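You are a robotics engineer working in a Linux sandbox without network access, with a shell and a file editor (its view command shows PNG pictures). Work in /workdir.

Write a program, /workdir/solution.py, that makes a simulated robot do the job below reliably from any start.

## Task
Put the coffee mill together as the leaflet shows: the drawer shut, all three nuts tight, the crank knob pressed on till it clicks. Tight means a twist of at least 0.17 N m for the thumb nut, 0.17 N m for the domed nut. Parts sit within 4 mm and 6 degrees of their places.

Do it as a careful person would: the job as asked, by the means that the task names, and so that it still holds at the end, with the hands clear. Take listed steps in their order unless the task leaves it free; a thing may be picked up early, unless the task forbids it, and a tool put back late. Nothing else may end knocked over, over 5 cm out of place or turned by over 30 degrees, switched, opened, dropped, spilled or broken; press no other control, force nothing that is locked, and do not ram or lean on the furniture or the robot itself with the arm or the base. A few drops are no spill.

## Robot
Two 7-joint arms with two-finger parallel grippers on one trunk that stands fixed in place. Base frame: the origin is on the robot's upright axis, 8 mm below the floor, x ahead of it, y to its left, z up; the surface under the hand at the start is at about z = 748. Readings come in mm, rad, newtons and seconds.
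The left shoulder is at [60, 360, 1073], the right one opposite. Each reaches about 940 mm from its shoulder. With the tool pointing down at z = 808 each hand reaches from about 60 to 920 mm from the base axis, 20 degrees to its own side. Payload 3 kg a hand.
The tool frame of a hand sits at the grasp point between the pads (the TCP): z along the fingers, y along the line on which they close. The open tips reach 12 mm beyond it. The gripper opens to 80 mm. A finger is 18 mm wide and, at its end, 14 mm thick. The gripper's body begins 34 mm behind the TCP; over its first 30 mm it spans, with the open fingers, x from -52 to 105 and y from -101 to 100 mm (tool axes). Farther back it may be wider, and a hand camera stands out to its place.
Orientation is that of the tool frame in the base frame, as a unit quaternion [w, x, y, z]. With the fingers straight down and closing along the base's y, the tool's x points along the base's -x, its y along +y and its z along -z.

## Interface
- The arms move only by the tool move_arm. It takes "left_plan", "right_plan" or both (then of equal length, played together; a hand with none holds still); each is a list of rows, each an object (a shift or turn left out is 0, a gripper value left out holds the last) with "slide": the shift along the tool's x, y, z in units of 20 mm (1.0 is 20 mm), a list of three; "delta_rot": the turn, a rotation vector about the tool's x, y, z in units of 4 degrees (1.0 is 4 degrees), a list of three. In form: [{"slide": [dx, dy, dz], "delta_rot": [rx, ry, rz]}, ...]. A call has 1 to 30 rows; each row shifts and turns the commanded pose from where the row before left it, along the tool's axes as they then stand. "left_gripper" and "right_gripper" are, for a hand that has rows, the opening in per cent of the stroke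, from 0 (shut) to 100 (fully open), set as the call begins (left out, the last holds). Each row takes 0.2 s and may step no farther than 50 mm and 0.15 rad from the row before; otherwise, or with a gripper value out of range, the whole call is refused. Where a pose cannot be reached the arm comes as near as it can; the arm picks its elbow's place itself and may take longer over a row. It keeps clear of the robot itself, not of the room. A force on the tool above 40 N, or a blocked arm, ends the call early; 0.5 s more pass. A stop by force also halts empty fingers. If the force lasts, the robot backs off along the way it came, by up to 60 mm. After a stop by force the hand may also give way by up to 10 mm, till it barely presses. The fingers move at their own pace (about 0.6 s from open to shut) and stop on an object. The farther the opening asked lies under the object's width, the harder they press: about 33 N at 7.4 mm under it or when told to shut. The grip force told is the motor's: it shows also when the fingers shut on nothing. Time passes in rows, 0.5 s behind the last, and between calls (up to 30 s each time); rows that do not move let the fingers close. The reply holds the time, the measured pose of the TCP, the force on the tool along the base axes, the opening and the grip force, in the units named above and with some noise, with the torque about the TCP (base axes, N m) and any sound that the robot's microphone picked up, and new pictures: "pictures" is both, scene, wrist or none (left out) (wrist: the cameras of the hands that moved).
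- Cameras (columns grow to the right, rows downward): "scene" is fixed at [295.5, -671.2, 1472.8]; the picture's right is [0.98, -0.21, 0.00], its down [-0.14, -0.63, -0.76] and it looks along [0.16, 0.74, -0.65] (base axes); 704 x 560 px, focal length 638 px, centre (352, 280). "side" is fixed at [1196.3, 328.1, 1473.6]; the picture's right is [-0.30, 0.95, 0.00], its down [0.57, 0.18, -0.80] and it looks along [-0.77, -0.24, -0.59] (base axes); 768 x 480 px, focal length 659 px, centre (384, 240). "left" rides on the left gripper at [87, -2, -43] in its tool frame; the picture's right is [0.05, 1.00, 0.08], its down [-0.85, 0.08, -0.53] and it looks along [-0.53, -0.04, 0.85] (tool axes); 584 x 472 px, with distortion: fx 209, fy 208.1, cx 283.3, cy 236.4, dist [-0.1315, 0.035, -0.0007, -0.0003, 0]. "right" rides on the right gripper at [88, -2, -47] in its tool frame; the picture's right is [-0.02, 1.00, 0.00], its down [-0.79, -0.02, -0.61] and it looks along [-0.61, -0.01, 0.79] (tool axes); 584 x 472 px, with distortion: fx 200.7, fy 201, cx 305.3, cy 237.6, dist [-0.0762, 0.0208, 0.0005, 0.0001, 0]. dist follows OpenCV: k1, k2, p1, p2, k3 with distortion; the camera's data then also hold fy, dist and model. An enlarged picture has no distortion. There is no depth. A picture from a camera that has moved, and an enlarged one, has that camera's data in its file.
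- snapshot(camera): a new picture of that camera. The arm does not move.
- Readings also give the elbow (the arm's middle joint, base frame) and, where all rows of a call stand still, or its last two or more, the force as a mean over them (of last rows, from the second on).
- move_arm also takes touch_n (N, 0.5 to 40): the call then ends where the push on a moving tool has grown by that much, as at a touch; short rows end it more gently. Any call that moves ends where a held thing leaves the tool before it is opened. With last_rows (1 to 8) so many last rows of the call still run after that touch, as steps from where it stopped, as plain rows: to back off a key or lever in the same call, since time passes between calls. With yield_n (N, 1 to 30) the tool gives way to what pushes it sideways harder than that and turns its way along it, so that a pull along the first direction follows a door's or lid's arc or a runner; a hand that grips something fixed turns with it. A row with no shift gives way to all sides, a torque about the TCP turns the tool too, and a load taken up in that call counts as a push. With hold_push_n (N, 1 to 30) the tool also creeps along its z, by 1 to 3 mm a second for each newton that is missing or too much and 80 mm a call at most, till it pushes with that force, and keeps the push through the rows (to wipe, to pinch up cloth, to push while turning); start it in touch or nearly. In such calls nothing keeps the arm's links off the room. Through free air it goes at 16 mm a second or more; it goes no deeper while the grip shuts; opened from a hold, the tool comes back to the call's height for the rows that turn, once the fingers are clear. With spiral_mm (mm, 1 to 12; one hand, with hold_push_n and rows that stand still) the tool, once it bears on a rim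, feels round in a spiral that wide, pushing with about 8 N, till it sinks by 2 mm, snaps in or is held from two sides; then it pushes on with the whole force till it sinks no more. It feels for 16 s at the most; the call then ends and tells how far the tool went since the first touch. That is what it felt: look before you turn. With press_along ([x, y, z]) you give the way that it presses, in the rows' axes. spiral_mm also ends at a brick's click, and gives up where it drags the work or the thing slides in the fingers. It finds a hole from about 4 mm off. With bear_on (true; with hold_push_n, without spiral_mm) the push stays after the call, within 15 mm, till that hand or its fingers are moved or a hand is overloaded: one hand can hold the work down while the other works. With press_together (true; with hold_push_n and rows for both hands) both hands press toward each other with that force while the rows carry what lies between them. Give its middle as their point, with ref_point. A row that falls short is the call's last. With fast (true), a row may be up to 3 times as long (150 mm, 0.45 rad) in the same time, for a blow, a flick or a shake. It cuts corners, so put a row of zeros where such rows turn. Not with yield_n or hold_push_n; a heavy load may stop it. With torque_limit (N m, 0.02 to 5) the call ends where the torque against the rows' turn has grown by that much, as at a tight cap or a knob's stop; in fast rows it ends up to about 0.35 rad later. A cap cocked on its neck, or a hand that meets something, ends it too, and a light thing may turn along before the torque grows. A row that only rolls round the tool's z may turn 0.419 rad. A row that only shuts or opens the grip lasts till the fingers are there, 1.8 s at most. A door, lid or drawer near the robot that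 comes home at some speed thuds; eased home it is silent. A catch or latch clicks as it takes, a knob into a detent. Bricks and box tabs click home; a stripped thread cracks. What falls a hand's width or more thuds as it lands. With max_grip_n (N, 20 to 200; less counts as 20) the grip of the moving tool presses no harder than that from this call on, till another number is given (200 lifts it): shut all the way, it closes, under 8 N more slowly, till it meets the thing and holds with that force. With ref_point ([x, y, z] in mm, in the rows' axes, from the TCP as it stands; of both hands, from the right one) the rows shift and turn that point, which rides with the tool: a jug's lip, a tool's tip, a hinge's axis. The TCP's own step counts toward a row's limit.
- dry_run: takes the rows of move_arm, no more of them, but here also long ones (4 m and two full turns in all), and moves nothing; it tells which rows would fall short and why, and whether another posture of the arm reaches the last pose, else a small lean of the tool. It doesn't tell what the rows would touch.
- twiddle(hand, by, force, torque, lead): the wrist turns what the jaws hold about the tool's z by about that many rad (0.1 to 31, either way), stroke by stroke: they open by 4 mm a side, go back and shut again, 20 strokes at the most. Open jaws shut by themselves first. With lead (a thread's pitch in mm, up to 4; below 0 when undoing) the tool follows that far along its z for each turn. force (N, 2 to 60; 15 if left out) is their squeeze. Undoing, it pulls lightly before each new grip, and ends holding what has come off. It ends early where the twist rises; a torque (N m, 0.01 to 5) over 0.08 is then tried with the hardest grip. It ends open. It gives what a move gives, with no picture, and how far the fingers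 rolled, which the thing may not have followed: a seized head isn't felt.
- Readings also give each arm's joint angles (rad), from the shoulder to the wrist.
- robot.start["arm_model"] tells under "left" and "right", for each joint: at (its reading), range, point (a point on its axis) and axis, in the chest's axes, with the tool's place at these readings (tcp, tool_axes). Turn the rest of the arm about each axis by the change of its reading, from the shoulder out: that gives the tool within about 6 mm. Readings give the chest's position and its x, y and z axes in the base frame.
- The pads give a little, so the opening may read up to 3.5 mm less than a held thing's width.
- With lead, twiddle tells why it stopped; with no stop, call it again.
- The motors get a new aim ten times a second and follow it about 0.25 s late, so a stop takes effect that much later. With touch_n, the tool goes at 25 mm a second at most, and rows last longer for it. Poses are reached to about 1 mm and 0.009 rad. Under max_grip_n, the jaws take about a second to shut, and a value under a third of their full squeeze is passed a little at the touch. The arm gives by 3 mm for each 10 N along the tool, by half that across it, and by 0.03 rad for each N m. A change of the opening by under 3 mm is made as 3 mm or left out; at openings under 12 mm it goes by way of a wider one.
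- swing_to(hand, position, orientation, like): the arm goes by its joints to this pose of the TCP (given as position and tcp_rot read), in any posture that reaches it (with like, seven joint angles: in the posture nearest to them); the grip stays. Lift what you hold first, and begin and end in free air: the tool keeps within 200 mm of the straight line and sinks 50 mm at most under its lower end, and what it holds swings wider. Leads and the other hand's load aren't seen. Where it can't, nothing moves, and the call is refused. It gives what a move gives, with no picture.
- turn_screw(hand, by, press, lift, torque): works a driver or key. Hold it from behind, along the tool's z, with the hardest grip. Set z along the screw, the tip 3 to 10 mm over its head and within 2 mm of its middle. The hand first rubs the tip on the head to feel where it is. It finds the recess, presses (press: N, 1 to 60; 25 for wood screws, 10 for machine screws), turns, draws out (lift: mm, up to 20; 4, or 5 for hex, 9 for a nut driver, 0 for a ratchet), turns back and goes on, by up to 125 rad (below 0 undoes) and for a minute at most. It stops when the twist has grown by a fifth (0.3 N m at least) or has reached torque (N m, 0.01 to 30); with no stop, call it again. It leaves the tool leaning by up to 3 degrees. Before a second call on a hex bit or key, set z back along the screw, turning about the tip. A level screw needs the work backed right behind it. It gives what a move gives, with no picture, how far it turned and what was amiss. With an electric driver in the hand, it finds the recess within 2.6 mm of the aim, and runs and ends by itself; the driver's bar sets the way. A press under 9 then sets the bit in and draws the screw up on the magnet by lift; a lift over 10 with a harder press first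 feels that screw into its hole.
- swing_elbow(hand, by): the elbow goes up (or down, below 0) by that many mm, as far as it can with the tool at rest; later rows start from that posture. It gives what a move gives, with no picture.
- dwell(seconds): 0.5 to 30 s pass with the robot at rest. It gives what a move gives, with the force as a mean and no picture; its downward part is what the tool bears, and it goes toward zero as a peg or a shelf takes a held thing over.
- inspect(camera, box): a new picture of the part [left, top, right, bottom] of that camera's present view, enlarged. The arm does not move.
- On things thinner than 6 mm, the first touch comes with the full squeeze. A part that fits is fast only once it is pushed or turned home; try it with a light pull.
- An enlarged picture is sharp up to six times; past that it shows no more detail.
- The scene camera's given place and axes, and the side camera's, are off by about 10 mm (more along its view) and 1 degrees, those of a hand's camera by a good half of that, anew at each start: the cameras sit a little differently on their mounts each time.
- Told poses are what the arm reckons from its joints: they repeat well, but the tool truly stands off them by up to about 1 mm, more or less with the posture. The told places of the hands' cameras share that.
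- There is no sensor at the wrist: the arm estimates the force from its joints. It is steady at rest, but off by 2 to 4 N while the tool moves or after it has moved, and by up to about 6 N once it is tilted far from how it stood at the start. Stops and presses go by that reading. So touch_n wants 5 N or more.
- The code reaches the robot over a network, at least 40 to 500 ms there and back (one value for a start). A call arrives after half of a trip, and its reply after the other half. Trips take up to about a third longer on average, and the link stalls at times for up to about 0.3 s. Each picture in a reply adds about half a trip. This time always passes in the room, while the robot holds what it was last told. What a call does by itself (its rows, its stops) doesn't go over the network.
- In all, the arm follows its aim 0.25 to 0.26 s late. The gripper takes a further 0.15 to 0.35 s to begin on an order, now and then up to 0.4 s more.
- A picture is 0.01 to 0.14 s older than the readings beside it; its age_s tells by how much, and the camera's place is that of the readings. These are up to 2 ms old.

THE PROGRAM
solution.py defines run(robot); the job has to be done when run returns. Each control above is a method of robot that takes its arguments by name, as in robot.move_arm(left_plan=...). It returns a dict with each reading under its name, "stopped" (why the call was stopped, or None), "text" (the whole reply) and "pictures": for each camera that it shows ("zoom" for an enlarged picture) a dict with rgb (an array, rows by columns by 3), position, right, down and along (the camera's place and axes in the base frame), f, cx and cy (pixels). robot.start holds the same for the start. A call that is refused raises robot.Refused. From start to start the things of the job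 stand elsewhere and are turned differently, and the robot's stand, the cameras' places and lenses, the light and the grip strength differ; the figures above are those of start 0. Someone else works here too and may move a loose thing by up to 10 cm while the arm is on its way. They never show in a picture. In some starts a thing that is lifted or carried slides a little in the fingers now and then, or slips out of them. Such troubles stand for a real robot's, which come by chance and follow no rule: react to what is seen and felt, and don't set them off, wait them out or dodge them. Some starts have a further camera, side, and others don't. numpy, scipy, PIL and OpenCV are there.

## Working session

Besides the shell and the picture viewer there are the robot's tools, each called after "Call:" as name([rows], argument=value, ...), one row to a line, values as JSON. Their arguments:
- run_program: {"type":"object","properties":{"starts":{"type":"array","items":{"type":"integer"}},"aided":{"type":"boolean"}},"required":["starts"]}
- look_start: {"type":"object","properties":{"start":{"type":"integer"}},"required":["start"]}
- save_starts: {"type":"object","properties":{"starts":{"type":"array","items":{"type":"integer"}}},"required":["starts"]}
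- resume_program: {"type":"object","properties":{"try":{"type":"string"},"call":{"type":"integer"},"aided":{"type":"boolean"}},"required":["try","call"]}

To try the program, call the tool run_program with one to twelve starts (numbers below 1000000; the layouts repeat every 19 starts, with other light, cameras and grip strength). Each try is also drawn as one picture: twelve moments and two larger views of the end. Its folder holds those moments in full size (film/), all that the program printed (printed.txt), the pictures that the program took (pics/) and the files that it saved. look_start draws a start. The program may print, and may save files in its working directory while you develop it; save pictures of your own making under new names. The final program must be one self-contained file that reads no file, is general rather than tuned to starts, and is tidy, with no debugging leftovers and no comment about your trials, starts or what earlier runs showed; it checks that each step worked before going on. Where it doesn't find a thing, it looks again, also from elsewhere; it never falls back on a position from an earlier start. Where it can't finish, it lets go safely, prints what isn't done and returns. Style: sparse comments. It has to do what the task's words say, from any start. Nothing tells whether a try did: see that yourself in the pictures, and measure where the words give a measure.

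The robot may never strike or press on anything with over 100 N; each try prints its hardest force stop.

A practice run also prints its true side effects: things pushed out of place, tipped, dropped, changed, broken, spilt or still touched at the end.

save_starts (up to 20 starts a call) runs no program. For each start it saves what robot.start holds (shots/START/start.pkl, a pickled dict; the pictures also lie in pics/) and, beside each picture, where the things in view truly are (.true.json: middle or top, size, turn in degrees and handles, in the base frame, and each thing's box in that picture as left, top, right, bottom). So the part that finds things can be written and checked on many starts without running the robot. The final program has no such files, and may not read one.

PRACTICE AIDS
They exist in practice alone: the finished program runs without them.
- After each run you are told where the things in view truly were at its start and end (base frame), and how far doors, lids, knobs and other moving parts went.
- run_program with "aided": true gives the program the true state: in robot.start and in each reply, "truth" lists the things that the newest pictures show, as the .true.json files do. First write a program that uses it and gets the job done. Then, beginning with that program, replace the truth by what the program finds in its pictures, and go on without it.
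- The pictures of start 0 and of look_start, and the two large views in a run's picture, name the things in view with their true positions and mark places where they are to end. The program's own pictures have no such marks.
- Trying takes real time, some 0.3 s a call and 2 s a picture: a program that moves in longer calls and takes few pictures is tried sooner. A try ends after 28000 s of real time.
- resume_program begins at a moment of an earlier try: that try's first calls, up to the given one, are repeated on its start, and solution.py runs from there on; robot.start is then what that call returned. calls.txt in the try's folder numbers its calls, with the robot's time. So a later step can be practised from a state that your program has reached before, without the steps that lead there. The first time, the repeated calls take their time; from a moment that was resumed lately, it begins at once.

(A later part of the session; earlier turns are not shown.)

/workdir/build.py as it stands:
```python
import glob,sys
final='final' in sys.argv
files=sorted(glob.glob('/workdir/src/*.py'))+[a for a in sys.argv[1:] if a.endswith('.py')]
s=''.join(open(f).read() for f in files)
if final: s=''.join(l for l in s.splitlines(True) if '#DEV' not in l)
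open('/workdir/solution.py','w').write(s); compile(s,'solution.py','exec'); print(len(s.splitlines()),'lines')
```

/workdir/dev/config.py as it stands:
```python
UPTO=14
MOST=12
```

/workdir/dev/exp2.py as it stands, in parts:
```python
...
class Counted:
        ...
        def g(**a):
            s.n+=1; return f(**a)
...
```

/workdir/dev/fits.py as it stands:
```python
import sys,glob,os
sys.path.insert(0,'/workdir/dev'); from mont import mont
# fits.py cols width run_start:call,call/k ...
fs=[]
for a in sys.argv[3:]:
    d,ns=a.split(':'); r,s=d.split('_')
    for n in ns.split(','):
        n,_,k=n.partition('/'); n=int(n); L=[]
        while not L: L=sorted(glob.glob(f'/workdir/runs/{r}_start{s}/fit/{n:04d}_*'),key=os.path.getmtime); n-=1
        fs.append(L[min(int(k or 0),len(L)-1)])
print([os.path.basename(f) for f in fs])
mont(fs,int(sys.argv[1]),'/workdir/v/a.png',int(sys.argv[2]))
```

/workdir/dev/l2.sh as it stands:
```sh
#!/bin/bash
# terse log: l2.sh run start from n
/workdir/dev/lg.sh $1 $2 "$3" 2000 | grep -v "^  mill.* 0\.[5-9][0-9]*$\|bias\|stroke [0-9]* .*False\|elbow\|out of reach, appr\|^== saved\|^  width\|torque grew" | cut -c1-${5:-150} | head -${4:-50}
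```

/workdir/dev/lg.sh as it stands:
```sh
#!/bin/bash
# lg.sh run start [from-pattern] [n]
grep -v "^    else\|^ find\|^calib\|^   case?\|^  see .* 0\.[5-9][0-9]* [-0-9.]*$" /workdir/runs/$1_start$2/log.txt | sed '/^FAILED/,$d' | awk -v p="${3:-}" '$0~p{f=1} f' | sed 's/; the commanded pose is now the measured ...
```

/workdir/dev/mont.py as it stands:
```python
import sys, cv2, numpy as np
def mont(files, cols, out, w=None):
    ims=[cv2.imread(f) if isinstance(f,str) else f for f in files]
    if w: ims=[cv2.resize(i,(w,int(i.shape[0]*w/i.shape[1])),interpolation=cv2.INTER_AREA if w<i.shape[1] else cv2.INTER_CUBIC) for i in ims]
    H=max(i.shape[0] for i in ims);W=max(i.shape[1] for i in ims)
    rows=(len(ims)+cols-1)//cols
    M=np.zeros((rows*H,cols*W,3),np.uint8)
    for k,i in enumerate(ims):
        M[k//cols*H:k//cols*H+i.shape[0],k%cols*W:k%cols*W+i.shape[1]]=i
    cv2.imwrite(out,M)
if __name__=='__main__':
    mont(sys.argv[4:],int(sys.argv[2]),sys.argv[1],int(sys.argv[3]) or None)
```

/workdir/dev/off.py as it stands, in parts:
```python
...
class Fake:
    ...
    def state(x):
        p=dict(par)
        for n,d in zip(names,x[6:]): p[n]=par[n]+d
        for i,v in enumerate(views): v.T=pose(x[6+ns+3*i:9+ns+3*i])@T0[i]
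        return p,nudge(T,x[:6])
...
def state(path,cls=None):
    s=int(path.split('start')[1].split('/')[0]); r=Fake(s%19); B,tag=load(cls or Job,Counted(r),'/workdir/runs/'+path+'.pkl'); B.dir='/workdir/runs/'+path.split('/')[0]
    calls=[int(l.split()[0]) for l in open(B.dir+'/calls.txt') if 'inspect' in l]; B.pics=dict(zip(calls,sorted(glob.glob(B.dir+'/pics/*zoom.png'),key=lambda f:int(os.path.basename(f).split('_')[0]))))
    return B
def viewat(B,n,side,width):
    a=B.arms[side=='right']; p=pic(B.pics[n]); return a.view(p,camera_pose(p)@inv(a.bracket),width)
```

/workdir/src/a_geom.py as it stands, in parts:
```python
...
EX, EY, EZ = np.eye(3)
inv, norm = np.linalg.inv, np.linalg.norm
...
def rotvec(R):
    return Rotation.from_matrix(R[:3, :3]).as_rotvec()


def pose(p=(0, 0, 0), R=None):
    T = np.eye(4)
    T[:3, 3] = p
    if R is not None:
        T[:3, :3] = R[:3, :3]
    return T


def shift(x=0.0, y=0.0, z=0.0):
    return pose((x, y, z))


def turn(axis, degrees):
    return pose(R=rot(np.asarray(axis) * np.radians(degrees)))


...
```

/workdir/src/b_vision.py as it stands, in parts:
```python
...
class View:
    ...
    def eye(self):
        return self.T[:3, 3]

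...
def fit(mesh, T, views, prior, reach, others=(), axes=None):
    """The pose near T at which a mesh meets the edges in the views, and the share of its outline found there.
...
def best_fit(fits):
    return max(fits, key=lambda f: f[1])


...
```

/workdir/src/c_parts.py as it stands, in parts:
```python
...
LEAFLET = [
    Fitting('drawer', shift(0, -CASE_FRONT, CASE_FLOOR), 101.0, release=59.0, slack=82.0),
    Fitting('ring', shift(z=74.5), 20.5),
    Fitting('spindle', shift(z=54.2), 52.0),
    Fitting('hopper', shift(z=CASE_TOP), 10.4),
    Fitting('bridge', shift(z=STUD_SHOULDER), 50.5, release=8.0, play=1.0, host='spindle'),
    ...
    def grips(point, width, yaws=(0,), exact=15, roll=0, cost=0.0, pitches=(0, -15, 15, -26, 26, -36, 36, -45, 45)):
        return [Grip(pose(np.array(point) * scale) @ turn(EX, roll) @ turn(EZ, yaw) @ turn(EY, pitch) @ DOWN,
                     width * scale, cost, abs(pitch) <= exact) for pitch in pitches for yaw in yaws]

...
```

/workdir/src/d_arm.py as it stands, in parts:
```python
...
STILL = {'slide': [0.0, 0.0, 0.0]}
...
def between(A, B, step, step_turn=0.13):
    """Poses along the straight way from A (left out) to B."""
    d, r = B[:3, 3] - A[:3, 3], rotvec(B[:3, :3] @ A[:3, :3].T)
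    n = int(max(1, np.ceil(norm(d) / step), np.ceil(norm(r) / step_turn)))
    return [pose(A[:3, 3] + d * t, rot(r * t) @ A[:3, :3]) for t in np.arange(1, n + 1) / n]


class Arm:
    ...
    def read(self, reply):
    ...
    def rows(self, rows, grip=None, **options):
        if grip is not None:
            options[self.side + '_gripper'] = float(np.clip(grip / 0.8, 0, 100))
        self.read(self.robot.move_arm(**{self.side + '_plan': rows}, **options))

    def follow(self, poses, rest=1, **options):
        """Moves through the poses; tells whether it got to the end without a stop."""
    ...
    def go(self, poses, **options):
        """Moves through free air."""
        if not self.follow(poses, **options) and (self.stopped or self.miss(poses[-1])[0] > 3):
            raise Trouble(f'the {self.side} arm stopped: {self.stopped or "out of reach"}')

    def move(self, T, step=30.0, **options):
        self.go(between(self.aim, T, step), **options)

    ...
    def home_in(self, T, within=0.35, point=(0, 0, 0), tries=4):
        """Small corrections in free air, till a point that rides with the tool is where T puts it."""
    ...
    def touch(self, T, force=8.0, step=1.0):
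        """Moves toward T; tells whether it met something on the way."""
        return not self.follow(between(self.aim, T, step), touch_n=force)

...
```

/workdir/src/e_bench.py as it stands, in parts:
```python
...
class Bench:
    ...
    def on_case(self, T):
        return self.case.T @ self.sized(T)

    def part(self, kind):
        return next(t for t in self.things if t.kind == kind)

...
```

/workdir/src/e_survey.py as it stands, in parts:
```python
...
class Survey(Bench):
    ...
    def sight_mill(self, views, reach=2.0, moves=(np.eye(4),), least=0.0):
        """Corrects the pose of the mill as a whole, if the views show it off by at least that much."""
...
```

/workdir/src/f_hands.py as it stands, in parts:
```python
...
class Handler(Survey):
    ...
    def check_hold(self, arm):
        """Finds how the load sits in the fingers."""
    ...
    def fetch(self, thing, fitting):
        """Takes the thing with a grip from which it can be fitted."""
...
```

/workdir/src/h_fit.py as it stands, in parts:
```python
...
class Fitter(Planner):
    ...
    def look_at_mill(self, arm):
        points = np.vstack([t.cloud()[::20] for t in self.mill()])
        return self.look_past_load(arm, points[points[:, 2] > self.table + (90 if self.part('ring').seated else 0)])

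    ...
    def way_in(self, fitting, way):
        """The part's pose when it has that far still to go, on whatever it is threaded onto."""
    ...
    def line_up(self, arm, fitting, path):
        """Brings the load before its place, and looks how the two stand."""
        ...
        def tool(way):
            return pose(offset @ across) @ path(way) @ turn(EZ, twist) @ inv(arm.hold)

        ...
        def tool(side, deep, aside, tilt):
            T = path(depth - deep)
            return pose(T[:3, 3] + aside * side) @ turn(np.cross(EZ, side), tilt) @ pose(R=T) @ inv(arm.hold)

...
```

```bash
cd /workdir && python3 dev/fits.py 3 400 039_35:554/-1 039_46:251 039_46:281; dev/l2.sh 039 46 "^take hopper" 34 150
```

```text
['0554_98.jpg', '0251_83.jpg', '0281_50.jpg']
take hopper right 8.4 lean 33 open 14 t=481 n=237
  inhand [-0.64 -1.28  0.19] yaw -0.4 tilt 0.9 0.34 3.8 vs grip [0.55 0.55 1.78] yaw 0.5 tilt 1.4
the hopper has slipped; trying again
!! TROUBLE t=509 n=251 mount>put_on>line_up>check_hold 
carry hopper to [444.  160.  729.74] yaw 105.0 tilt 0.0
take hopper right 8.4 lean 33 open 14 t=539 n=267
  inhand [-0.07 -1.66 -0.64] yaw -0.7 tilt 1.0 0.34 3.8 vs grip [-0.27  0.7  2.33] yaw 0.1 tilt 1.8
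the hopper has slipped; trying again
!! TROUBLE t=565 n=281 mount>put_on>line_up>check_hold 
carry hopper to [444.  160.  729.74] yaw 105.0 tilt 0.0
take hopper right 8.4 lean 33 open 14 t=595 n=297
  inhand [ 0.02 -0.34  0.22] yaw 0.5 tilt 2.1 0.57 3.4 vs grip [ 0.55 -0.17  1.1 ] yaw 0.0 tilt 2.9
  inhand [-0.03  0.96  0.26] yaw 1.1 tilt 1.1 0.72 3.4 vs grip [ 1.64 -0.59  0.06] yaw -0.7 tilt 4.1
  down to -0.16 [ 0.31 -0.55] [-1.8  0.5  1. ] t=632 n=320
  over hopper [ 0.76 -0.02 96.95] yaw 120.1 tilt 0.3 [0.69, 0.69, 0.69, 0.24] T: d[-0.32 -0.03  0.39] yaw 41 tilt 0
 mounted hopper [0.36 0.76 0.29] t=638 n=326
take bridge right 1.1 lean 0 open 14 t=638 n=326
  inhand [-0.35 -0.59  0.3 ] yaw -0.1 tilt 0.3 0.69 21.0 vs grip [ 0.85 -0.51 -0.37] yaw 0.1 tilt 0.3
  host [ 0.29  0.11 55.65] yaw 89.0 tilt 0.5 [  1.15  -0.72 195.64] [(50, 0.56), (45, 0.56), (61, 0.55), (6, 0.48), (84, 0.5), (92, 0.5)] T:spi yaw 52
  inhand [0.27 0.23 0.24] yaw 0.1 tilt 0.1 0.68 21.0 vs grip [ 0.61 -0.29 -0.61] yaw 0.0 tilt 0.4
  down to 22.19 [-0.44 -0.97] [ 2.6 -0.8  0.7] t=674 n=347
  peck 0.0 [0. 0.] [-0.92 -0.62] 0.0 [ 2.2 -0.5  3.5]
  peck -0.1 [0.46 0.21] [-0.66 -0.32] 1.0 [ 0.1 -0.8  5.7]
  peck -0.1 [0.81 0.28] [-0.3  -0.47] -1.0 [ 0.2 -0.1  6. ]
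  peck -0.1 [0.48 0.68] [-0.74 -0.12] 2.0 [ 0.2 -0.4  5.2]
  peck 0.0 [1.33 0.45] [ 0.1  -0.27] -2.0 [ 0.1 -1.8  5. ]
  peck 0.3 [1.25 0.79] [0.52 0.06] 0.0 [ 2.1 -0.3  4.4]
  peck -0.0 [0.49 0.97] [-0.5  0.37] 1.0 [ 0.1 -1.9  4. ]
  peck 0.0 [1.71 0.23] [ 0.59 -0.27] -1.0 [ 1.3 -1.1  5.1]
  peck -0.1 [1.  1.12] [0.28 0.07] 2.0 [-1.5  0.3  6.8]
  peck -0.1 [1.88 0.87] [ 1.13 -0.06] -2.0 [ 0.2 -2.  4.7]
  peck -0.2 [1.13 1.35] [0.04 0.41] 0.0 [ 1.8 -1.3  5.5]
  peck 0.1 [-0.35  0.93] [-1.39  0.43] 1.0 [1.3 0.1 4. ]
  peck -0.1 [ 1.31 -0.13] [-0.01 -0.52] -1.0 [ 2.4 -0.6  3.9]
```

View /workdir/v/a.png

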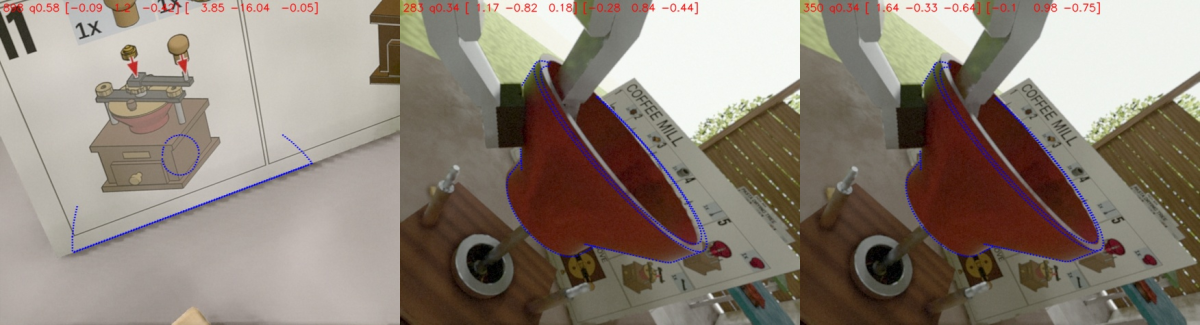

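```bash
cd /workdir && dev/l2.sh 039 42 "^take hopper" 300 150 | grep -v "peck\|TROUBLE" | head -52; for d in runs/039_* runs/035_start3[23]; do sed -n '/^take hopper/,/mounted hopper/p' $d/log.txt | grep "inhand\|width" | head -3 | cut -c1-120; done
```

```text
take hopper left 8.5 lean 33 open 14 t=370 n=214
  inhand [ 0.88 -0.04  0.1 ] yaw 0.7 tilt 1.3 0.37 3.8 vs grip [-0.3  -0.08  0.91] yaw -0.1 tilt 1.9
  inhand [ 0.72  0.3  -0.1 ] yaw 0.4 tilt 0.2 0.37 3.8 vs grip [-0.02 -0.27  0.77] yaw -0.3 tilt 2.2
  down to 13.74 [-0.8  -0.38] [0.1 0.2 0.1] t=408 n=236
the hopper did not go in; trying again
  inhand [0.37 0.02 0.32] yaw 0.2 tilt 0.3 0.39 3.8 vs grip [-0.04  0.02  0.46] yaw -0.3 tilt 2.6
  inhand [ 0.51  0.13 -0.07] yaw -0.4 tilt 0.1 0.38 3.8 vs grip [ 0.76 -0.15  0.42] yaw 0.1 tilt 2.5
  down to 14.28 [-0.59 -0.05] [-0.8  0.9 -2.3] t=460 n=267
the hopper did not go in; trying again
  inhand [ 0.19  0.24 -0.05] yaw 0.2 tilt 0.4 0.4 3.6 vs grip [ 0.5  -0.21  0.28] yaw 0.1 tilt 2.9
  inhand [ 0.19 -0.11  0.2 ] yaw -0.4 tilt 0.1 0.39 3.6 vs grip [1.03 0.05 0.14] yaw 0.4 tilt 2.8
  down to 13.84 [-0.36  0.09] [-2.2 -1.5  0. ] t=513 n=298
the hopper did not go in; trying again
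  inhand [ 0.1  0.49 -0.06] yaw 0.5 tilt 0.5 0.4 3.6 vs grip [ 0.42 -0.21 -0.12] yaw 0.2 tilt 3.4
  inhand [ 0.4  -0.05 -0.32] yaw -0.4 tilt 0.2 0.39 3.6 vs grip [ 1.3  -0.38  0.13] yaw 0.5 tilt 3.1
  down to 13.31 [-0.03  0.39] [-3.9 -0.4 -2.4] t=564 n=327
the hopper did not go in; trying again
  inhand [-0.11  0.08  0.11] yaw 0.4 tilt 0.6 0.41 3.6 vs grip [ 0.54 -0.1  -0.06] yaw 0.5 tilt 3.8
  inhand [-2.38  0.02 -0.72] yaw -0.8 tilt 1.9 0.47 3.6 vs grip [-0.  0.22  0.36] yaw 0.2 tilt 3.1
  down to 11.5 [0.08 0.79] [-0.5  0.7 -2.9] t=617 n=358
the hopper did not go in; trying again
  inhand [-0.54  1.02  0.43] yaw 1.0 tilt 1.5 0.71 3.6 vs grip [-1.12  1.14 -0.96] yaw -0.9 tilt 4.5
  inhand [ 0.15  0.58 -0.11] yaw 0.1 tilt 0.4 0.73 3.6 vs grip [-1.03  1.01 -1.33] yaw -1.0 tilt 4.9
  down to -0.13 [0.58 0.24] [-1.3  2.1 -1.1] t=668 n=389
  over hopper [-0.77  0.1  99.18] yaw 180.0 tilt 0.1 [0.68, 0.68, 0.69, 0.32] T: d[-0.88  0.97 -0.39] yaw -15 tilt 0
 mounted hopper [0.04 0.78 0.07] t=672 n=395
take bridge left 1.0 lean 0 open 14 t=672 n=395
  inhand [-0.  0.54 -0.39] yaw -0.0 tilt 0.1 0.73 21.6 vs grip [-0.48  0.37  0.96] yaw 0.1 tilt 0.2
  host [-0.53  0.05 57.55] yaw 0.4 tilt 0.3 [ -1.37  0.19 197.55] [(-86, 0.65), (-87, 0.65), (-85, 0.64), (-88, 0.64), (-83, 0.62), (-26, 0.53)] T:spi
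  inhand [-0.05 -0.3  0.1 ] yaw -0.0 tilt 0.1 0.73 21.6 vs grip [-0.41  0.07  0.86] yaw 0.2 tilt 0.2
  down to 21.67 [-0.31  0.67] [-1.4  2.2 -0.8] t=705 n=416
  over bridge [ -1.75  -0.41 171.89] yaw 1.8 tilt 2.1 [0.74, 0.64, 0.65, 0.65, 0.66, 0.73, 0.73, 0.73, 0.73, 0.73, 0.65, 0.37, 0.23, 0.21] T: d[-0.43 
 mounted bridge [22.23  1.8  2.1 ] t=757 n=446
the bridge is not in its place; trying again
take bridge left 1.3 lean 2 open 14 t=762 n=449
  inhand [ 0.01 -0.03 -0.4 ] yaw 0.0 tilt 0.5 0.74 21.6 vs grip [0.02 0.08 0.4 ] yaw 0.1 tilt 0.2
  host [-0.53  0.05 57.47] yaw 0.9 tilt 0.4 [ -1.47  0.38 197.46] [(-86, 0.67), (-87, 0.67), (-85, 0.66), (-91, 0.64), (-84, 0.66), (-27, 0.52)] T:spi
  inhand [-0.02 -0.03 -0.08] yaw -0.0 tilt 0.1 0.73 21.6 vs grip [0.01 0.05 0.47] yaw 0.1 tilt 0.1
  down to 21.42 [-1.6  -0.53] [-2.3  2.6 -2. ] t=787 n=469
  over bridge [ -1.57  0.51 171.78] yaw 2.0 tilt 2.0 [0.74, 0.66, 0.65, 0.67, 0.67, 0.74, 0.74, 0.74, 0.73, 0.73, 0.66, 0.4, 0.25, 0.24] T: d[-0.4  1.
 mounted bridge [22.11  1.65  2.03] t=839 n=499
the bridge is not in its place; trying again
take bridge left 1.3 lean 2 open 14 t=844 n=502
  inhand [-0.13  0.04 -0.62] yaw 0.0 tilt 0.4 0.74 21.6 vs grip [0.31 0.07 0.12] yaw 0.0 tilt 0.8
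  host [-0.53  0.05 57.35] yaw 1.4 tilt 0.3 [ -1.25  0.47 197.35] [(-85, 0.69), (-86, 0.69), (-85, 0.69), (-88, 0.66), (-61, 0.47), (-27, 0.53)] T:spi
  inhand [-0.06  0.08  0.22] yaw -0.0 tilt 0.1 0.74 21.6 vs grip [ 0.34  0.15 -0.1 ] yaw 0.1 tilt 0.7
  down to 21.61 [-1.56  0.48] [-0.7  0.4  0.4] t=867 n=519
  over bridge [ -0.72  -0.24 171.44] yaw 1.7 tilt 2.6 [0.73, 0.64, 0.65, 0.66, 0.66, 0.74, 0.73, 0.73, 0.74, 0.73, 0.65, 0.48, 0.31, 0.28] T: d[-0.81 
 mounted bridge [21.78  0.76  2.56] t=919 n=549
the bridge is not in its place; trying again
take bridge left 1.4 lean 3 open 14 t=924 n=552
  inhand [ 0.05 -0.3  0.17] yaw -0.0 tilt 0.1 0.72 21.7 vs grip [-0.23 -0.22  0.04] yaw -0.3 tilt 0.4
  width 3.9 4.7 23.2 z 0.3
  inhand [ 0.79 -0.27 -0.12] yaw 0.8 tilt 1.9 0.41 3.6 vs grip [-1.03 -0.82  1.15] yaw 0.1 tilt 2.3
  inhand [-1.96 -0.14 -1.35] yaw -1.4 tilt 1.4 0.49 3.6 vs grip [-1.24 -0.52  2.09] yaw 0.7 tilt 2.3
  width 5.0 4.6 26.2 z -0.5
  inhand [-0.15 -0.35 -1.24] yaw 0.3 tilt 0.8 0.46 4.7 vs grip [0.08 0.87 1.51] yaw 0.1 tilt 1.2
  inhand [ 0.43  0.02 -0.61] yaw -0.1 tilt 0.6 0.48 4.7 vs grip [-0.35  0.64  1.83] yaw 0.2 tilt 1.8
  width 3.9 4.5 29.1 z -0.1
  inhand [-0.09  0.57 -1.27] yaw -0.2 tilt 1.7 0.71 3.9 vs grip [ 0.54 -0.28  1.  ] yaw 0.4 tilt 2.1
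  width 3.3 3.4 28.5 z -0.6
  width 4.4 4.8 40.6 z -0.2
  inhand [-1.51  0.49 -1.29] yaw -0.7 tilt 1.4 0.4 4.2 vs grip [0.39 0.47 1.37] yaw -0.2 tilt 2.1
  inhand [ 1.36  0.8  -1.02] yaw 1.8 tilt 1.6 0.52 4.2 vs grip [1.11 0.4  1.38] yaw -1.2 tilt 1.7
  width 4.8 4.8 39.6 z 0.3
  inhand [ 0.88 -0.04  0.1 ] yaw 0.7 tilt 1.3 0.37 3.8 vs grip [-0.3  -0.08  0.91] yaw -0.1 tilt 1.9
  inhand [ 0.72  0.3  -0.1 ] yaw 0.4 tilt 0.2 0.37 3.8 vs grip [-0.02 -0.27  0.77] yaw -0.3 tilt 2.2
  width 5.3 4.8 39.1 z 0.0
  inhand [ 0.16  0.32 -1.01] yaw 1.0 tilt 1.9 0.66 5.0 vs grip [-1.1   0.56  0.82] yaw -0.6 tilt 2.5
  inhand [-0.61  0.71 -0.3 ] yaw 0.5 tilt 0.7 0.71 5.0 vs grip [-2.09  0.52  0.48] yaw -1.0 tilt 3.2
  width 4.0 4.7 30.3 z 0.9
  inhand [-0.64 -1.28  0.19] yaw -0.4 tilt 0.9 0.34 3.8 vs grip [0.55 0.55 1.78] yaw 0.5 tilt 1.4
  width 4.0 4.7 30.9 z 0.8
  width 3.5 4.5 36.2 z 0.5
  inhand [ 0.35  0.59 -0.37] yaw 0.0 tilt 1.7 0.74 3.8 vs grip [-0.22  0.03  0.59] yaw 0.0 tilt 1.9
  inhand [ 0.06 -0.1  -0.04] yaw -0.3 tilt 0.2 0.75 3.8 vs grip [-0.43 -0.21  0.63] yaw 0.3 tilt 2.1
  width 4.5 4.5 26.6 z -0.2
  inhand [-0.69 -0.09  0.1 ] yaw -1.2 tilt 1.4 0.39 3.7 vs grip [-0.65  0.71  0.01] yaw 0.4 tilt 2.0
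  inhand [-0.28  0.13  0.08] yaw -0.6 tilt 0.3 0.4 3.7 vs grip [-0.81  0.53 -0.2 ] yaw 0.8 tilt 2.4
  width 5.0 4.8 42.8 z 0.5
  inhand [ 2.97  0.16 -0.1 ] yaw 1.2 tilt 1.9 0.72 5.0 vs grip [-0.99 -0.12  0.42] yaw -0.1 tilt 2.5
  width 42.7 43.1 43.1 z 1.0
```

```bash
cd /workdir && for d in runs/039_* runs/035_start3[23] runs/03[0-4]_*; do sed -n '/^take bridge/,/^take thumb/p' $d/log.txt | awk -v d=${d#runs/} 'BEGIN{s=""} /down to/{s=s sprintf(" (%d) %s", n, $0); n=0} /peck/{n++} END{if (s!="") print d, s}' | sed 's/down to//g; s/\] \[[^]]*\] t=[0-9]* n=[0-9]*/]/g; s/  */ /g'; done; sed -n '/^take bridge/,/mounted bridge/p' runs/039_start42/log.txt | grep peck | sed -n '25,48p' | cut -c9-80
```

```text
039_start35 (0) 21.87 [-0.06 0.62] (9) 19.28 [-0.29 -0.11] (3) 5.77 [0.24 0.11]
039_start38 (0) 21.47 [0.77 0.02] (3) 5.06 [-0.38 -0.16]
039_start39 (0) 20.38 [-1.34 -1.36] (24) 19.91 [0.13 0.53] (12) 5.41 [-0.24 0.1 ]
039_start40 (0) 21.93 [-0.17 0.17] (6) 6.03 [-0.14 0.23]
039_start42 (0) 21.67 [-0.31 0.67] (24) 21.42 [-1.6 -0.53] (24) 21.61 [-1.56 0.48] (24) 21.89 [-0.41 0.25] (24) 18.59 [-0.56 0.13] (1) 5.49 [0.03 0.25]
039_start43 (0) 22.37 [-0.48 0.48] (2) 4.56 [ 0.18 -0.03]
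039_start46 (0) 22.19 [-0.44 -0.97] (24) 21.71 [-1.12 0.52] (21) 3.91 [-0.61 -0.67]
039_start48 (0) 20.76 [0.35 0.14] (1) 4.56 [-0.33 0.18]
035_start32 (0) 5.01 [0.13 0.59]
035_start33 (0) 22.56 [0.2 0.05] (1) 5.26 [-0.37 0.48]
030_start1 (0) 20.44 [-0.34 0.13] (13) 5.14 [-0.67 -0.39]
030_start10 (0) 5.02 [0.32 0.07]
030_start18 (0) 4.71 [-0.43 -0.62]
030_start8 (0) 3.91 [-0.12 0.14]
034_start30 (0) 21.58 [-0.6 -0.34] (20) 19.47 [0.33 0.97] (1) 4.68 [ 0.13 -0.02]
034_start31 (0) 21.24 [0.13 0.32] (13) 11.94 [-0.65 0.38] (1) 4.94 [-0.57 0.27]
034_start44 (0) 22.14 [-0.3 0.13] (8) 4.14 [-0.53 0.48]
 -0.5 [0. 0.] [-0.66  0.14] 0.0 [-3.   2.5  6.9]
 -0.5 [ 0.52 -0.05] [-0.57 -0.13] 1.0 [-1.5  2.4  5.1]
 -0.5 [ 0.74 -0.01] [-0.19  0.19] -1.0 [-2.3  1.1  3.1]
 -0.2 [ 1.14 -0.05] [ 0.42 -0.29] 2.0 [-0.6  0.6  4.7]
 -0.3 [1.02 0.45] [0.02 0.33] -2.0 [-3.2  1.1  6.5]
 -0.4 [ 0.48 -0.59] [-0.05 -0.59] 0.0 [-1.9  1.3  5.5]
 -0.3 [1.51 0.16] [ 0.33 -0.07] 1.0 [-1.7  0.4  4.4]
 -0.3 [1.73 0.04] [ 0.24 -0.38] -1.0 [-2.   0.   2.2]
 -0.2 [1.51 0.52] [0.61 0.25] 2.0 [-2.1 -0.5  6.2]
 -0.2 [0.32 0.84] [-0.41  0.86] -2.0 [-1.9  1.4  4.3]
 -0.1 [-0.13 -0.37] [-1.04 -0.75] 0.0 [-1.4  0.5  4.6]
 -0.3 [ 1.83 -0.35] [ 0.53 -0.05] 1.0 [-3.1  1.3  4.6]
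 -0.4 [-0.39  0.38] [-1.61  0.52] -1.0 [-2.   1.5  3.5]
 -0.3 [ 2.04 -0.24] [ 0.15 -0.42] 2.0 [-2.1  1.1  3.1]
 -0.1 [1.21 0.97] [0.27 0.88] -2.0 [-2.1  1.1  4. ]
 -0.2 [-0.14  0.22] [-0.8   0.32] 0.0 [-2.1  2.   4.3]
 -0.3 [2.24 0.36] [0.97 0.13] 1.0 [-2.6 -0.7  4.1]
 -0.2 [ 1.66 -0.68] [ 0.62 -0.8 ] -1.0 [-2.6 -0.1  3.7]
 -0.2 [ 0.32 -0.53] [-0.97 -0.88] 2.0 [-1.9 -0.4  4.4]
 -0.2 [1.99 0.84] [0.45 0.49] -2.0 [-3.7  0.6  3.6]
 -0.1 [ 2.47 -0.2 ] [ 0.71 -0.59] 0.0 [-2.  -0.1  3.1]
 -0.3 [-0.2  -0.04] [-0.9   0.04] 1.0 [-2.2  1.2  4.4]
 -0.0 [ 0.69 -0.8 ] [ 0.03 -0.83] -1.0 [-3.2  0.8  4.5]
 -0.4 [2.63 0.25] [ 1.32 -0.23] 2.0 [-2.6 -0.5  4.8]
```

```bash
cd /workdir && cat > /tmp/t.py <<'E'
exec(open('/workdir/dev/off.py').read())
import re,time
for s in (35,38,40,42,46):
    log=open(f'/workdir/runs/039_start{s}/log.txt').read()
    m=[m for m in re.finditer(r'take hopper (\w+).* n=(\d+)',log)][0]; side,n0=m.group(1),int(m.group(2))
    B=state(f'039_start{s}/state_{n0}'); a=B.arms[side=='right']; h=B.part('hopper')
    n=[k for k in B.pics if k>n0][2]; v=viewat(B,n,side,4); tool=v.blockers[0][1]
    G=max(B.grips['hopper'][:2],key=lambda g:fit(h.mesh,tool@inv(g.G),[v],(0.8,0.5,0.6,0.3,3,2),3,axes=tool)[1]).G
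    for prior in ((0.8,0.5,0.6,0.3,3,2),(0.8,0.5,0.6,2,3,2)):
        R=[fit(h.mesh,tool@S@inv(G),[v],prior,3,axes=tool) for S in [np.eye(4)]+[turn(ax,d) for ax in (EX,EY,EZ) for d in (-4,4)]+[shift(z=z) for z in (-2,2)]]
        T,q=best_fit(R); D=inv(tool)@T@G
        print(s,n,np.array([q for _,q in R]),D[:3,3],np.degrees(rotvec(D)))
E
python3 /tmp/t.py
```

```text
35 238 [0.35 0.19 0.74 0.31 0.29 0.36 0.28 0.34 0.35] [-1.24  0.15  0.29] [3.92 0.53 0.08]
35 238 [0.4  0.28 0.74 0.33 0.29 0.4  0.6  0.38 0.63] [-1.26  0.15  0.29] [3.91 0.54 0.06]
38 428 [0.47 0.74 0.31 0.43 0.37 0.27 0.47 0.34 0.41] [ 0.17 -0.35 -0.07] [-3.75 -0.5  -0.03]
38 428 [0.73 0.74 0.34 0.45 0.4  0.25 0.49 0.47 0.73] [ 0.22 -0.34 -0.03] [-3.71 -0.53 -0.11]
40 247 [0.39 0.75 0.25 0.32 0.37 0.27 0.39 0.37 0.45] [ 0.68 -0.17  0.13] [-2.94  0.39 -0.42]
40 247 [0.75 0.76 0.28 0.34 0.67 0.62 0.75 0.45 0.75] [ 0.43 -0.16  0.2 ] [-2.84  0.6  -0.18]
42 227 [0.25 0.23 0.73 0.33 0.32 0.31 0.24 0.35 0.3 ] [-0.01  0.69 -1.01] [ 4.5  -0.48 -0.23]
42 227 [0.41 0.24 0.73 0.35 0.35 0.32 0.32 0.41 0.54] [ 0.01  0.71 -1.07] [ 4.56 -0.51 -0.23]
46 251 [0.38 0.73 0.29 0.35 0.31 0.2  0.37 0.36 0.3 ] [ 0.73 -0.65 -0.27] [-4.21 -0.28 -0.12]
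46 251 [0.42 0.73 0.39 0.38 0.31 0.19 0.42 0.42 0.63] [ 0.71 -0.65 -0.28] [-4.23 -0.27 -0.1 ]
```

```bash
cd /workdir && cat > dev/steps.py <<'E'
f=LEAFLET[4]; thing=B.part('bridge')
hold=B.fetch(thing,f); arm=hold.arm; wr=pose(R=inv(B.on_case(f.seat))@hold.T)
path=lambda way: B.way_in(f,way)@wr
B.line_up(arm,f,path)
left=lambda: (arm.T@arm.hold-path(0.0))[2,3]
P0=path(24)
tool=lambda off,way: pose(off+(way-24)*EZ)@P0@inv(arm.hold)
arm.go(between(arm.aim,tool(0*EX,60),8)); arm.home_in(tool(0*EX,55),point=arm.hold[:3,3],tries=2)
arm.touch(tool(0*EX,26),7,1.5); print('at',left())
S=B.part('spindle').T
for ang in (0,45,90,135,180,225,270,20):
    u=(S@turn(EZ,ang))[:3,0]*[1,1,0]
    arm.move(shift(z=26-left())@arm.T,2); arm.move(tool(1.8*u,25),1); arm.rows([STILL]*2); f0=arm.force
    arm.touch(tool(1.8*u,17),6,1); e=left(); print('#',ang,'edge',round(e,2),arm.force-f0)
    if e<20.5: continue
    if ang in (0,45,90,135):
        arm.follow(between(arm.aim,tool(1.8*u,e-5),1),rest=2); print('   hard',round(left(),2),arm.force-f0)
        if left()<e-1.5: continue
    arm.follow(between(arm.aim,tool(1.8*u,e-1.5),1),rest=1)
    for k in range(1,11):
        arm.follow([tool((1.8-k)*u,e-1.5)],rest=0); d=arm.force-f0
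        print('     ',round(1.8-k,1),round((arm.T@arm.hold-P0)[:3,3]@u,2),round(left(),2),'F',round(d@u,1),round(d[2],1))
        if left()<e-0.8 or d@u>8: break
arm.move(shift(z=26-left())@arm.T,2); arm.move(tool(0*EX,26),1); B.check_hold(arm); B.sight_mill([B.look_at_mill(arm)])
E
printf "UPTO=14\nMOST=6\nEXEC=1\nDRAW=False\nRES='039_start42/state_395'\n" > dev/config.py; python3 build.py dev/trace.py dev/exp2.py
```

```text
2535 lines
```

Call:
resume_program(try="039_start42", call=395, aided=true)

```text
start 42: the program ran to its end; ended at 838 s after 147 calls; force stops 0; side effects: wj mill bridge is still touched; picture: runs/040_start42/film.png
truly, at the start (base frame, mm): mill case middle [639.0, 319.0, 833.0], turned 3.0 degrees; grounds drawer middle [431.0, 212.0, 773.0], turned -33.0 degrees; burr ring middle [585.0, 566.0, 766.0], turned 1.0 degrees; burr spindle middle [595.0, 179.0, 822.0], turned -92.0 degrees; bean hopper middle [397.0, 615.0, 774.0], turned -15.0 degrees; bridge bar middle [661.0, 88.0, 767.0], turned -71.0 degrees; half lid middle [584.0, -120.0, 761.0], turned 4.0 degrees; half lid middle [424.0, -195.0, 761.0], turned 142.0 degrees; spacer sleeve middle [478.0, 350.0, 756.0], turned 138.0 degrees; setting ring middle [749.0, 91.0, 753.0], turned -89.0 degrees; crank arm middle [523.0, 82.0, 762.0], turned 155.0 degrees; thumb nut middle [346.0, 180.0, 756.0], turned -133.0 degrees; thumb nut middle [445.0, 64.0, 756.0], turned 39.0 degrees; domed nut middle [321.0, 341.0, 759.0], turned 61.0 degrees; crank knob middle [526.0, -6.0, 764.0], turned 50.0 degrees; spindle holder middle [541.0, 479.0, 761.0], turned -99.0 degrees
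truly, at the end (base frame, mm): mill case middle [642.0, 320.0, 833.0], turned -87.0 degrees; grounds drawer middle [619.0, 319.0, 785.0], turned -87.0 degrees; burr ring middle [642.0, 320.0, 843.0], turned -10.0 degrees; burr spindle middle [642.0, 320.0, 878.0], turned -86.0 degrees; bean hopper middle [641.0, 320.0, 873.0], turned -102.0 degrees; bridge bar middle [641.0, 321.0, 929.0], turned -86.0 degrees; half lid middle [584.0, -120.0, 761.0], turned 4.0 degrees; half lid middle [424.0, -195.0, 761.0], turned 142.0 degrees; spacer sleeve middle [443.0, 496.0, 756.0], turned 137.0 degrees; setting ring middle [749.0, 91.0, 753.0], turned -89.0 degrees; crank arm middle [523.0, 82.0, 762.0], turned 155.0 degrees; thumb nut middle [346.0, 180.0, 756.0], turned -133.0 degrees; thumb nut middle [445.0, 64.0, 756.0], turned 39.0 degrees; domed nut middle [321.0, 341.0, 759.0], turned 61.0 degrees; crank knob middle [526.0, -6.0, 764.0], turned 50.0 degrees; leaflet middle [867.0, 321.0, 881.0], turned -87.0 degrees
```

```bash
cd /workdir && grep -v "^   >" runs/040_start42/log.txt | cut -c1-110 | sed -n '/^at/,$p' | awk '/^      /{printf " |%s", $0; next} {printf "\n%s", $0}' | sed 's/  */ /g'
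```

```text
at 25.45966006477977
# 0 edge 22.06 [0.1 0.5 2.7]
 hard 22.16 [-0.5 -0.3 13.5] | 0.8 1.32 21.96 F -0.8 4.7 | -0.2 0.34 21.96 F -0.9 3.6 | -1.2 -0.08 21.96 F -0.6 3.7 | -2.2 -1.87 22.56 F -0.3 4.2 | -3.2 -3.16 22.46 F 0.7 3.5 | -4.2 -3.66 22.46 F 1.6 6.1 | -5.2 -4.37 22.56 F 1.6 6.4 | -6.2 -5.99 22.66 F 1.6 6.3 | -7.2 -7.18 22.66 F 2.5 6.5 | -8.2 -7.99 22.76 F 1.9 6.6
# 45 edge 21.86 [ 1.6 -0.3 3.3]
 hard 22.16 [-2.3 -1. 11.9] | 0.8 1.57 22.06 F 0.3 5.5 | -0.2 0.73 22.16 F 0.9 5.0 | -1.2 -0.06 22.06 F 1.5 5.3 | -2.2 -1.35 22.16 F 1.5 6.2 | -3.2 -2.05 22.26 F 1.8 5.0 | -4.2 -3.11 22.26 F 1.9 5.6 | -5.2 -3.75 22.26 F 3.0 6.5 | -6.2 -5.25 22.26 F 2.3 5.7 | -7.2 -5.67 22.26 F 1.5 7.8 | -8.2 -7.21 22.56 F 1.5 8.0
# 90 edge 22.06 [ 0. -1.1 2.6]
 hard 21.96 [ 0.2 -1.5 9.6] | 0.8 0.4 22.06 F -0.8 5.1 | -0.2 0.39 22.06 F -0.5 5.5 | -1.2 -1.09 22.26 F -1.4 5.2 | -2.2 -1.61 22.26 F -1.0 4.9 | -3.2 -3.0 22.36 F 0.6 5.3 | -4.2 -3.72 22.36 F 0.4 5.3 | -5.2 -4.9 22.56 F -0.7 5.0 | -6.2 -5.96 22.56 F 0.5 8.6 | -7.2 -6.49 22.76 F 0.7 9.1 | -8.2 -8.09 22.56 F 0.4 8.5
# 135 edge 22.16 [-1.4 0.7 1.6]
 hard 22.06 [-0.8 0.3 9.9] | 0.8 0.82 21.96 F 2.2 4.0 | -0.2 0.19 22.16 F 4.2 4.6 | -1.2 -0.79 22.16 F 4.7 4.5 | -2.2 -1.99 22.36 F 4.2 4.6 | -3.2 -2.84 22.26 F 3.2 3.8 | -4.2 -3.76 22.36 F 2.6 4.5 | -5.2 -4.6 22.36 F 2.1 5.2 | -6.2 -5.55 22.36 F 1.0 6.5 | -7.2 -6.04 22.36 F 0.2 7.2 | -8.2 -7.92 22.56 F 2.4 6.7
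# 180 edge 21.96 [0.4 0.1 4. ] | 0.8 1.57 21.96 F 0.2 6.4 | -0.2 0.09 22.06 F 0.7 5.7 | -1.2 -0.24 22.06 F 0.8 5.7 | -2.2 -1.11 22.26 F -0.2 5.5 | -3.2 -1.9 22.06 F 0.8 5.5 | -4.2 -3.31 22.36 F 1.9 4.5 | -5.2 -4.4 22.16 F 1.6 5.0 | -6.2 -4.93 22.46 F 1.2 5.5 | -7.2 -6.43 22.66 F 0.9 6.1 | -8.2 -7.51 22.36 F -0.2 5.0
# 225 edge 22.26 [-0.9 1.4 1.5] | 0.8 0.94 21.86 F 1.0 2.8 | -0.2 0.94 21.86 F 1.0 3.0 | -1.2 -0.38 22.16 F 1.0 4.6 | -2.2 -1.42 22.16 F 1.0 4.9 | -3.2 -2.05 22.16 F 1.9 5.7 | -4.2 -2.96 22.36 F 2.4 4.9 | -5.2 -4.75 22.66 F 1.6 3.8 | -6.2 -5.87 22.66 F 1.3 3.8 | -7.2 -6.83 22.76 F 0.8 3.2 | -8.2 -8.47 22.66 F 1.1 5.8
# 270 edge 22.06 [ 0.1 -0.4 1.9] | 0.8 1.23 22.06 F 2.4 4.3 | -0.2 0.04 22.06 F 1.5 5.3 | -1.2 -0.5 22.16 F 0.1 6.4 | -2.2 -1.9 22.26 F 0.8 5.3 | -3.2 -3.19 22.46 F 1.0 5.6 | -4.2 -4.5 22.36 F 0.7 8.0 | -5.2 -4.89 22.36 F 0.1 5.9 | -6.2 -6.41 22.66 F 0.4 7.9 | -7.2 -7.19 22.76 F 0.9 6.8 | -8.2 -7.71 22.76 F 0.9 6.7
# 20 edge 21.86 [ 1.5 -1. 0.8] | 0.8 1.25 21.96 F 1.3 3.5 | -0.2 0.83 21.96 F 2.5 3.3 | -1.2 -0.1 22.26 F 2.8 3.6 | -2.2 -0.92 22.36 F 3.0 3.8 | -3.2 -2.56 22.36 F 3.6 3.4 | -4.2 -2.65 22.36 F 3.6 3.3 | -5.2 -3.58 22.56 F 4.2 4.6 | -6.2 -4.72 22.76 F 4.7 6.1 | -7.2 -5.83 22.86 F 3.6 5.0 | -8.2 -6.85 23.06 F 3.0 5.8
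 inhand [-0.4 0.15 -0.07] yaw 0.0 tilt 0.0 0.72 21.6 vs grip [0.55 0.28 0.34] yaw 0.0 tilt 0.2
 mill [ 0.14 -0.01 -0.36] yaw -0.1 tilt 0.0 0.71
```

```bash
cd /workdir && cat > dev/steps.py <<'E'
f=LEAFLET[4]; thing=B.part('bridge')
hold=B.fetch(thing,f); arm=hold.arm; wr=pose(R=inv(B.on_case(f.seat))@hold.T)
path=lambda way: B.way_in(f,way)@wr
B.line_up(arm,f,path)
left=lambda: (arm.T@arm.hold-path(0.0))[2,3]
P0=path(24)
tool=lambda x,y,way,r=0: P0@shift(x,y,way-24)@turn(EX,-r)@inv(arm.hold)
arm.go(between(arm.aim,tool(0,0,60),8)); arm.home_in(tool(0,0,55),point=arm.hold[:3,3],tries=2)
arm.touch(tool(0,0,26),7,1.5); print('at',left())
for x,s in ((0,1),(0,-1),(1,1),(-1,-1),(-1,1),(1,-1),(2,1),(-2,-1)):
    arm.move(shift(z=26-left())@arm.T,2); arm.move(tool(x,3*s,25),1); arm.rows([STILL]*2); f0=arm.force; t0=arm.torque
    arm.touch(tool(x,3*s,17),6,1); e=left(); print('#',x,s,'edge',round(e,2),arm.force-f0)
    if e<20.5: continue
    for k in range(1,12):
        arm.follow([tool(x,3*s,e-2,k*s)],rest=0); d=arm.force-f0
        print('     ',k,round(left(),1),'F',round(d[2],1))
        if left()<e-1.0: break
arm.move(shift(z=26-left())@arm.T,2); arm.move(tool(0,0,26),1); B.check_hold(arm); B.sight_mill([B.look_at_mill(arm)])
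E
```

```text
(no output)
```

Call:
resume_program(try="039_start42", call=395, aided=true)

```text
start 42: the program ran to its end; ended at 827 s after 145 calls; force stops 0; side effects: wj mill bridge is still touched; picture: runs/041_start42/film.png
truly, at the start (base frame, mm): mill case middle [639.0, 319.0, 833.0], turned 3.0 degrees; grounds drawer middle [431.0, 212.0, 773.0], turned -33.0 degrees; burr ring middle [585.0, 566.0, 766.0], turned 1.0 degrees; burr spindle middle [595.0, 179.0, 822.0], turned -92.0 degrees; bean hopper middle [397.0, 615.0, 774.0], turned -15.0 degrees; bridge bar middle [661.0, 88.0, 767.0], turned -71.0 degrees; half lid middle [584.0, -120.0, 761.0], turned 4.0 degrees; half lid middle [424.0, -195.0, 761.0], turned 142.0 degrees; spacer sleeve middle [478.0, 350.0, 756.0], turned 138.0 degrees; setting ring middle [749.0, 91.0, 753.0], turned -89.0 degrees; crank arm middle [523.0, 82.0, 762.0], turned 155.0 degrees; thumb nut middle [346.0, 180.0, 756.0], turned -133.0 degrees; thumb nut middle [445.0, 64.0, 756.0], turned 39.0 degrees; domed nut middle [321.0, 341.0, 759.0], turned 61.0 degrees; crank knob middle [526.0, -6.0, 764.0], turned 50.0 degrees; spindle holder middle [541.0, 479.0, 761.0], turned -99.0 degrees
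truly, at the end (base frame, mm): mill case middle [642.0, 320.0, 833.0], turned -87.0 degrees; grounds drawer middle [619.0, 319.0, 785.0], turned -87.0 degrees; burr ring middle [642.0, 320.0, 843.0], turned -10.0 degrees; burr spindle middle [642.0, 320.0, 878.0], turned -86.0 degrees; bean hopper middle [641.0, 320.0, 873.0], turned -102.0 degrees; bridge bar middle [640.0, 322.0, 928.0], turned -86.0 degrees; half lid middle [584.0, -120.0, 761.0], turned 4.0 degrees; half lid middle [424.0, -195.0, 761.0], turned 142.0 degrees; spacer sleeve middle [443.0, 496.0, 756.0], turned 137.0 degrees; setting ring middle [749.0, 91.0, 753.0], turned -89.0 degrees; crank arm middle [523.0, 82.0, 762.0], turned 155.0 degrees; thumb nut middle [346.0, 180.0, 756.0], turned -133.0 degrees; thumb nut middle [445.0, 64.0, 756.0], turned 39.0 degrees; domed nut middle [321.0, 341.0, 759.0], turned 61.0 degrees; crank knob middle [526.0, -6.0, 764.0], turned 50.0 degrees; leaflet middle [867.0, 321.0, 881.0], turned -87.0 degrees
```

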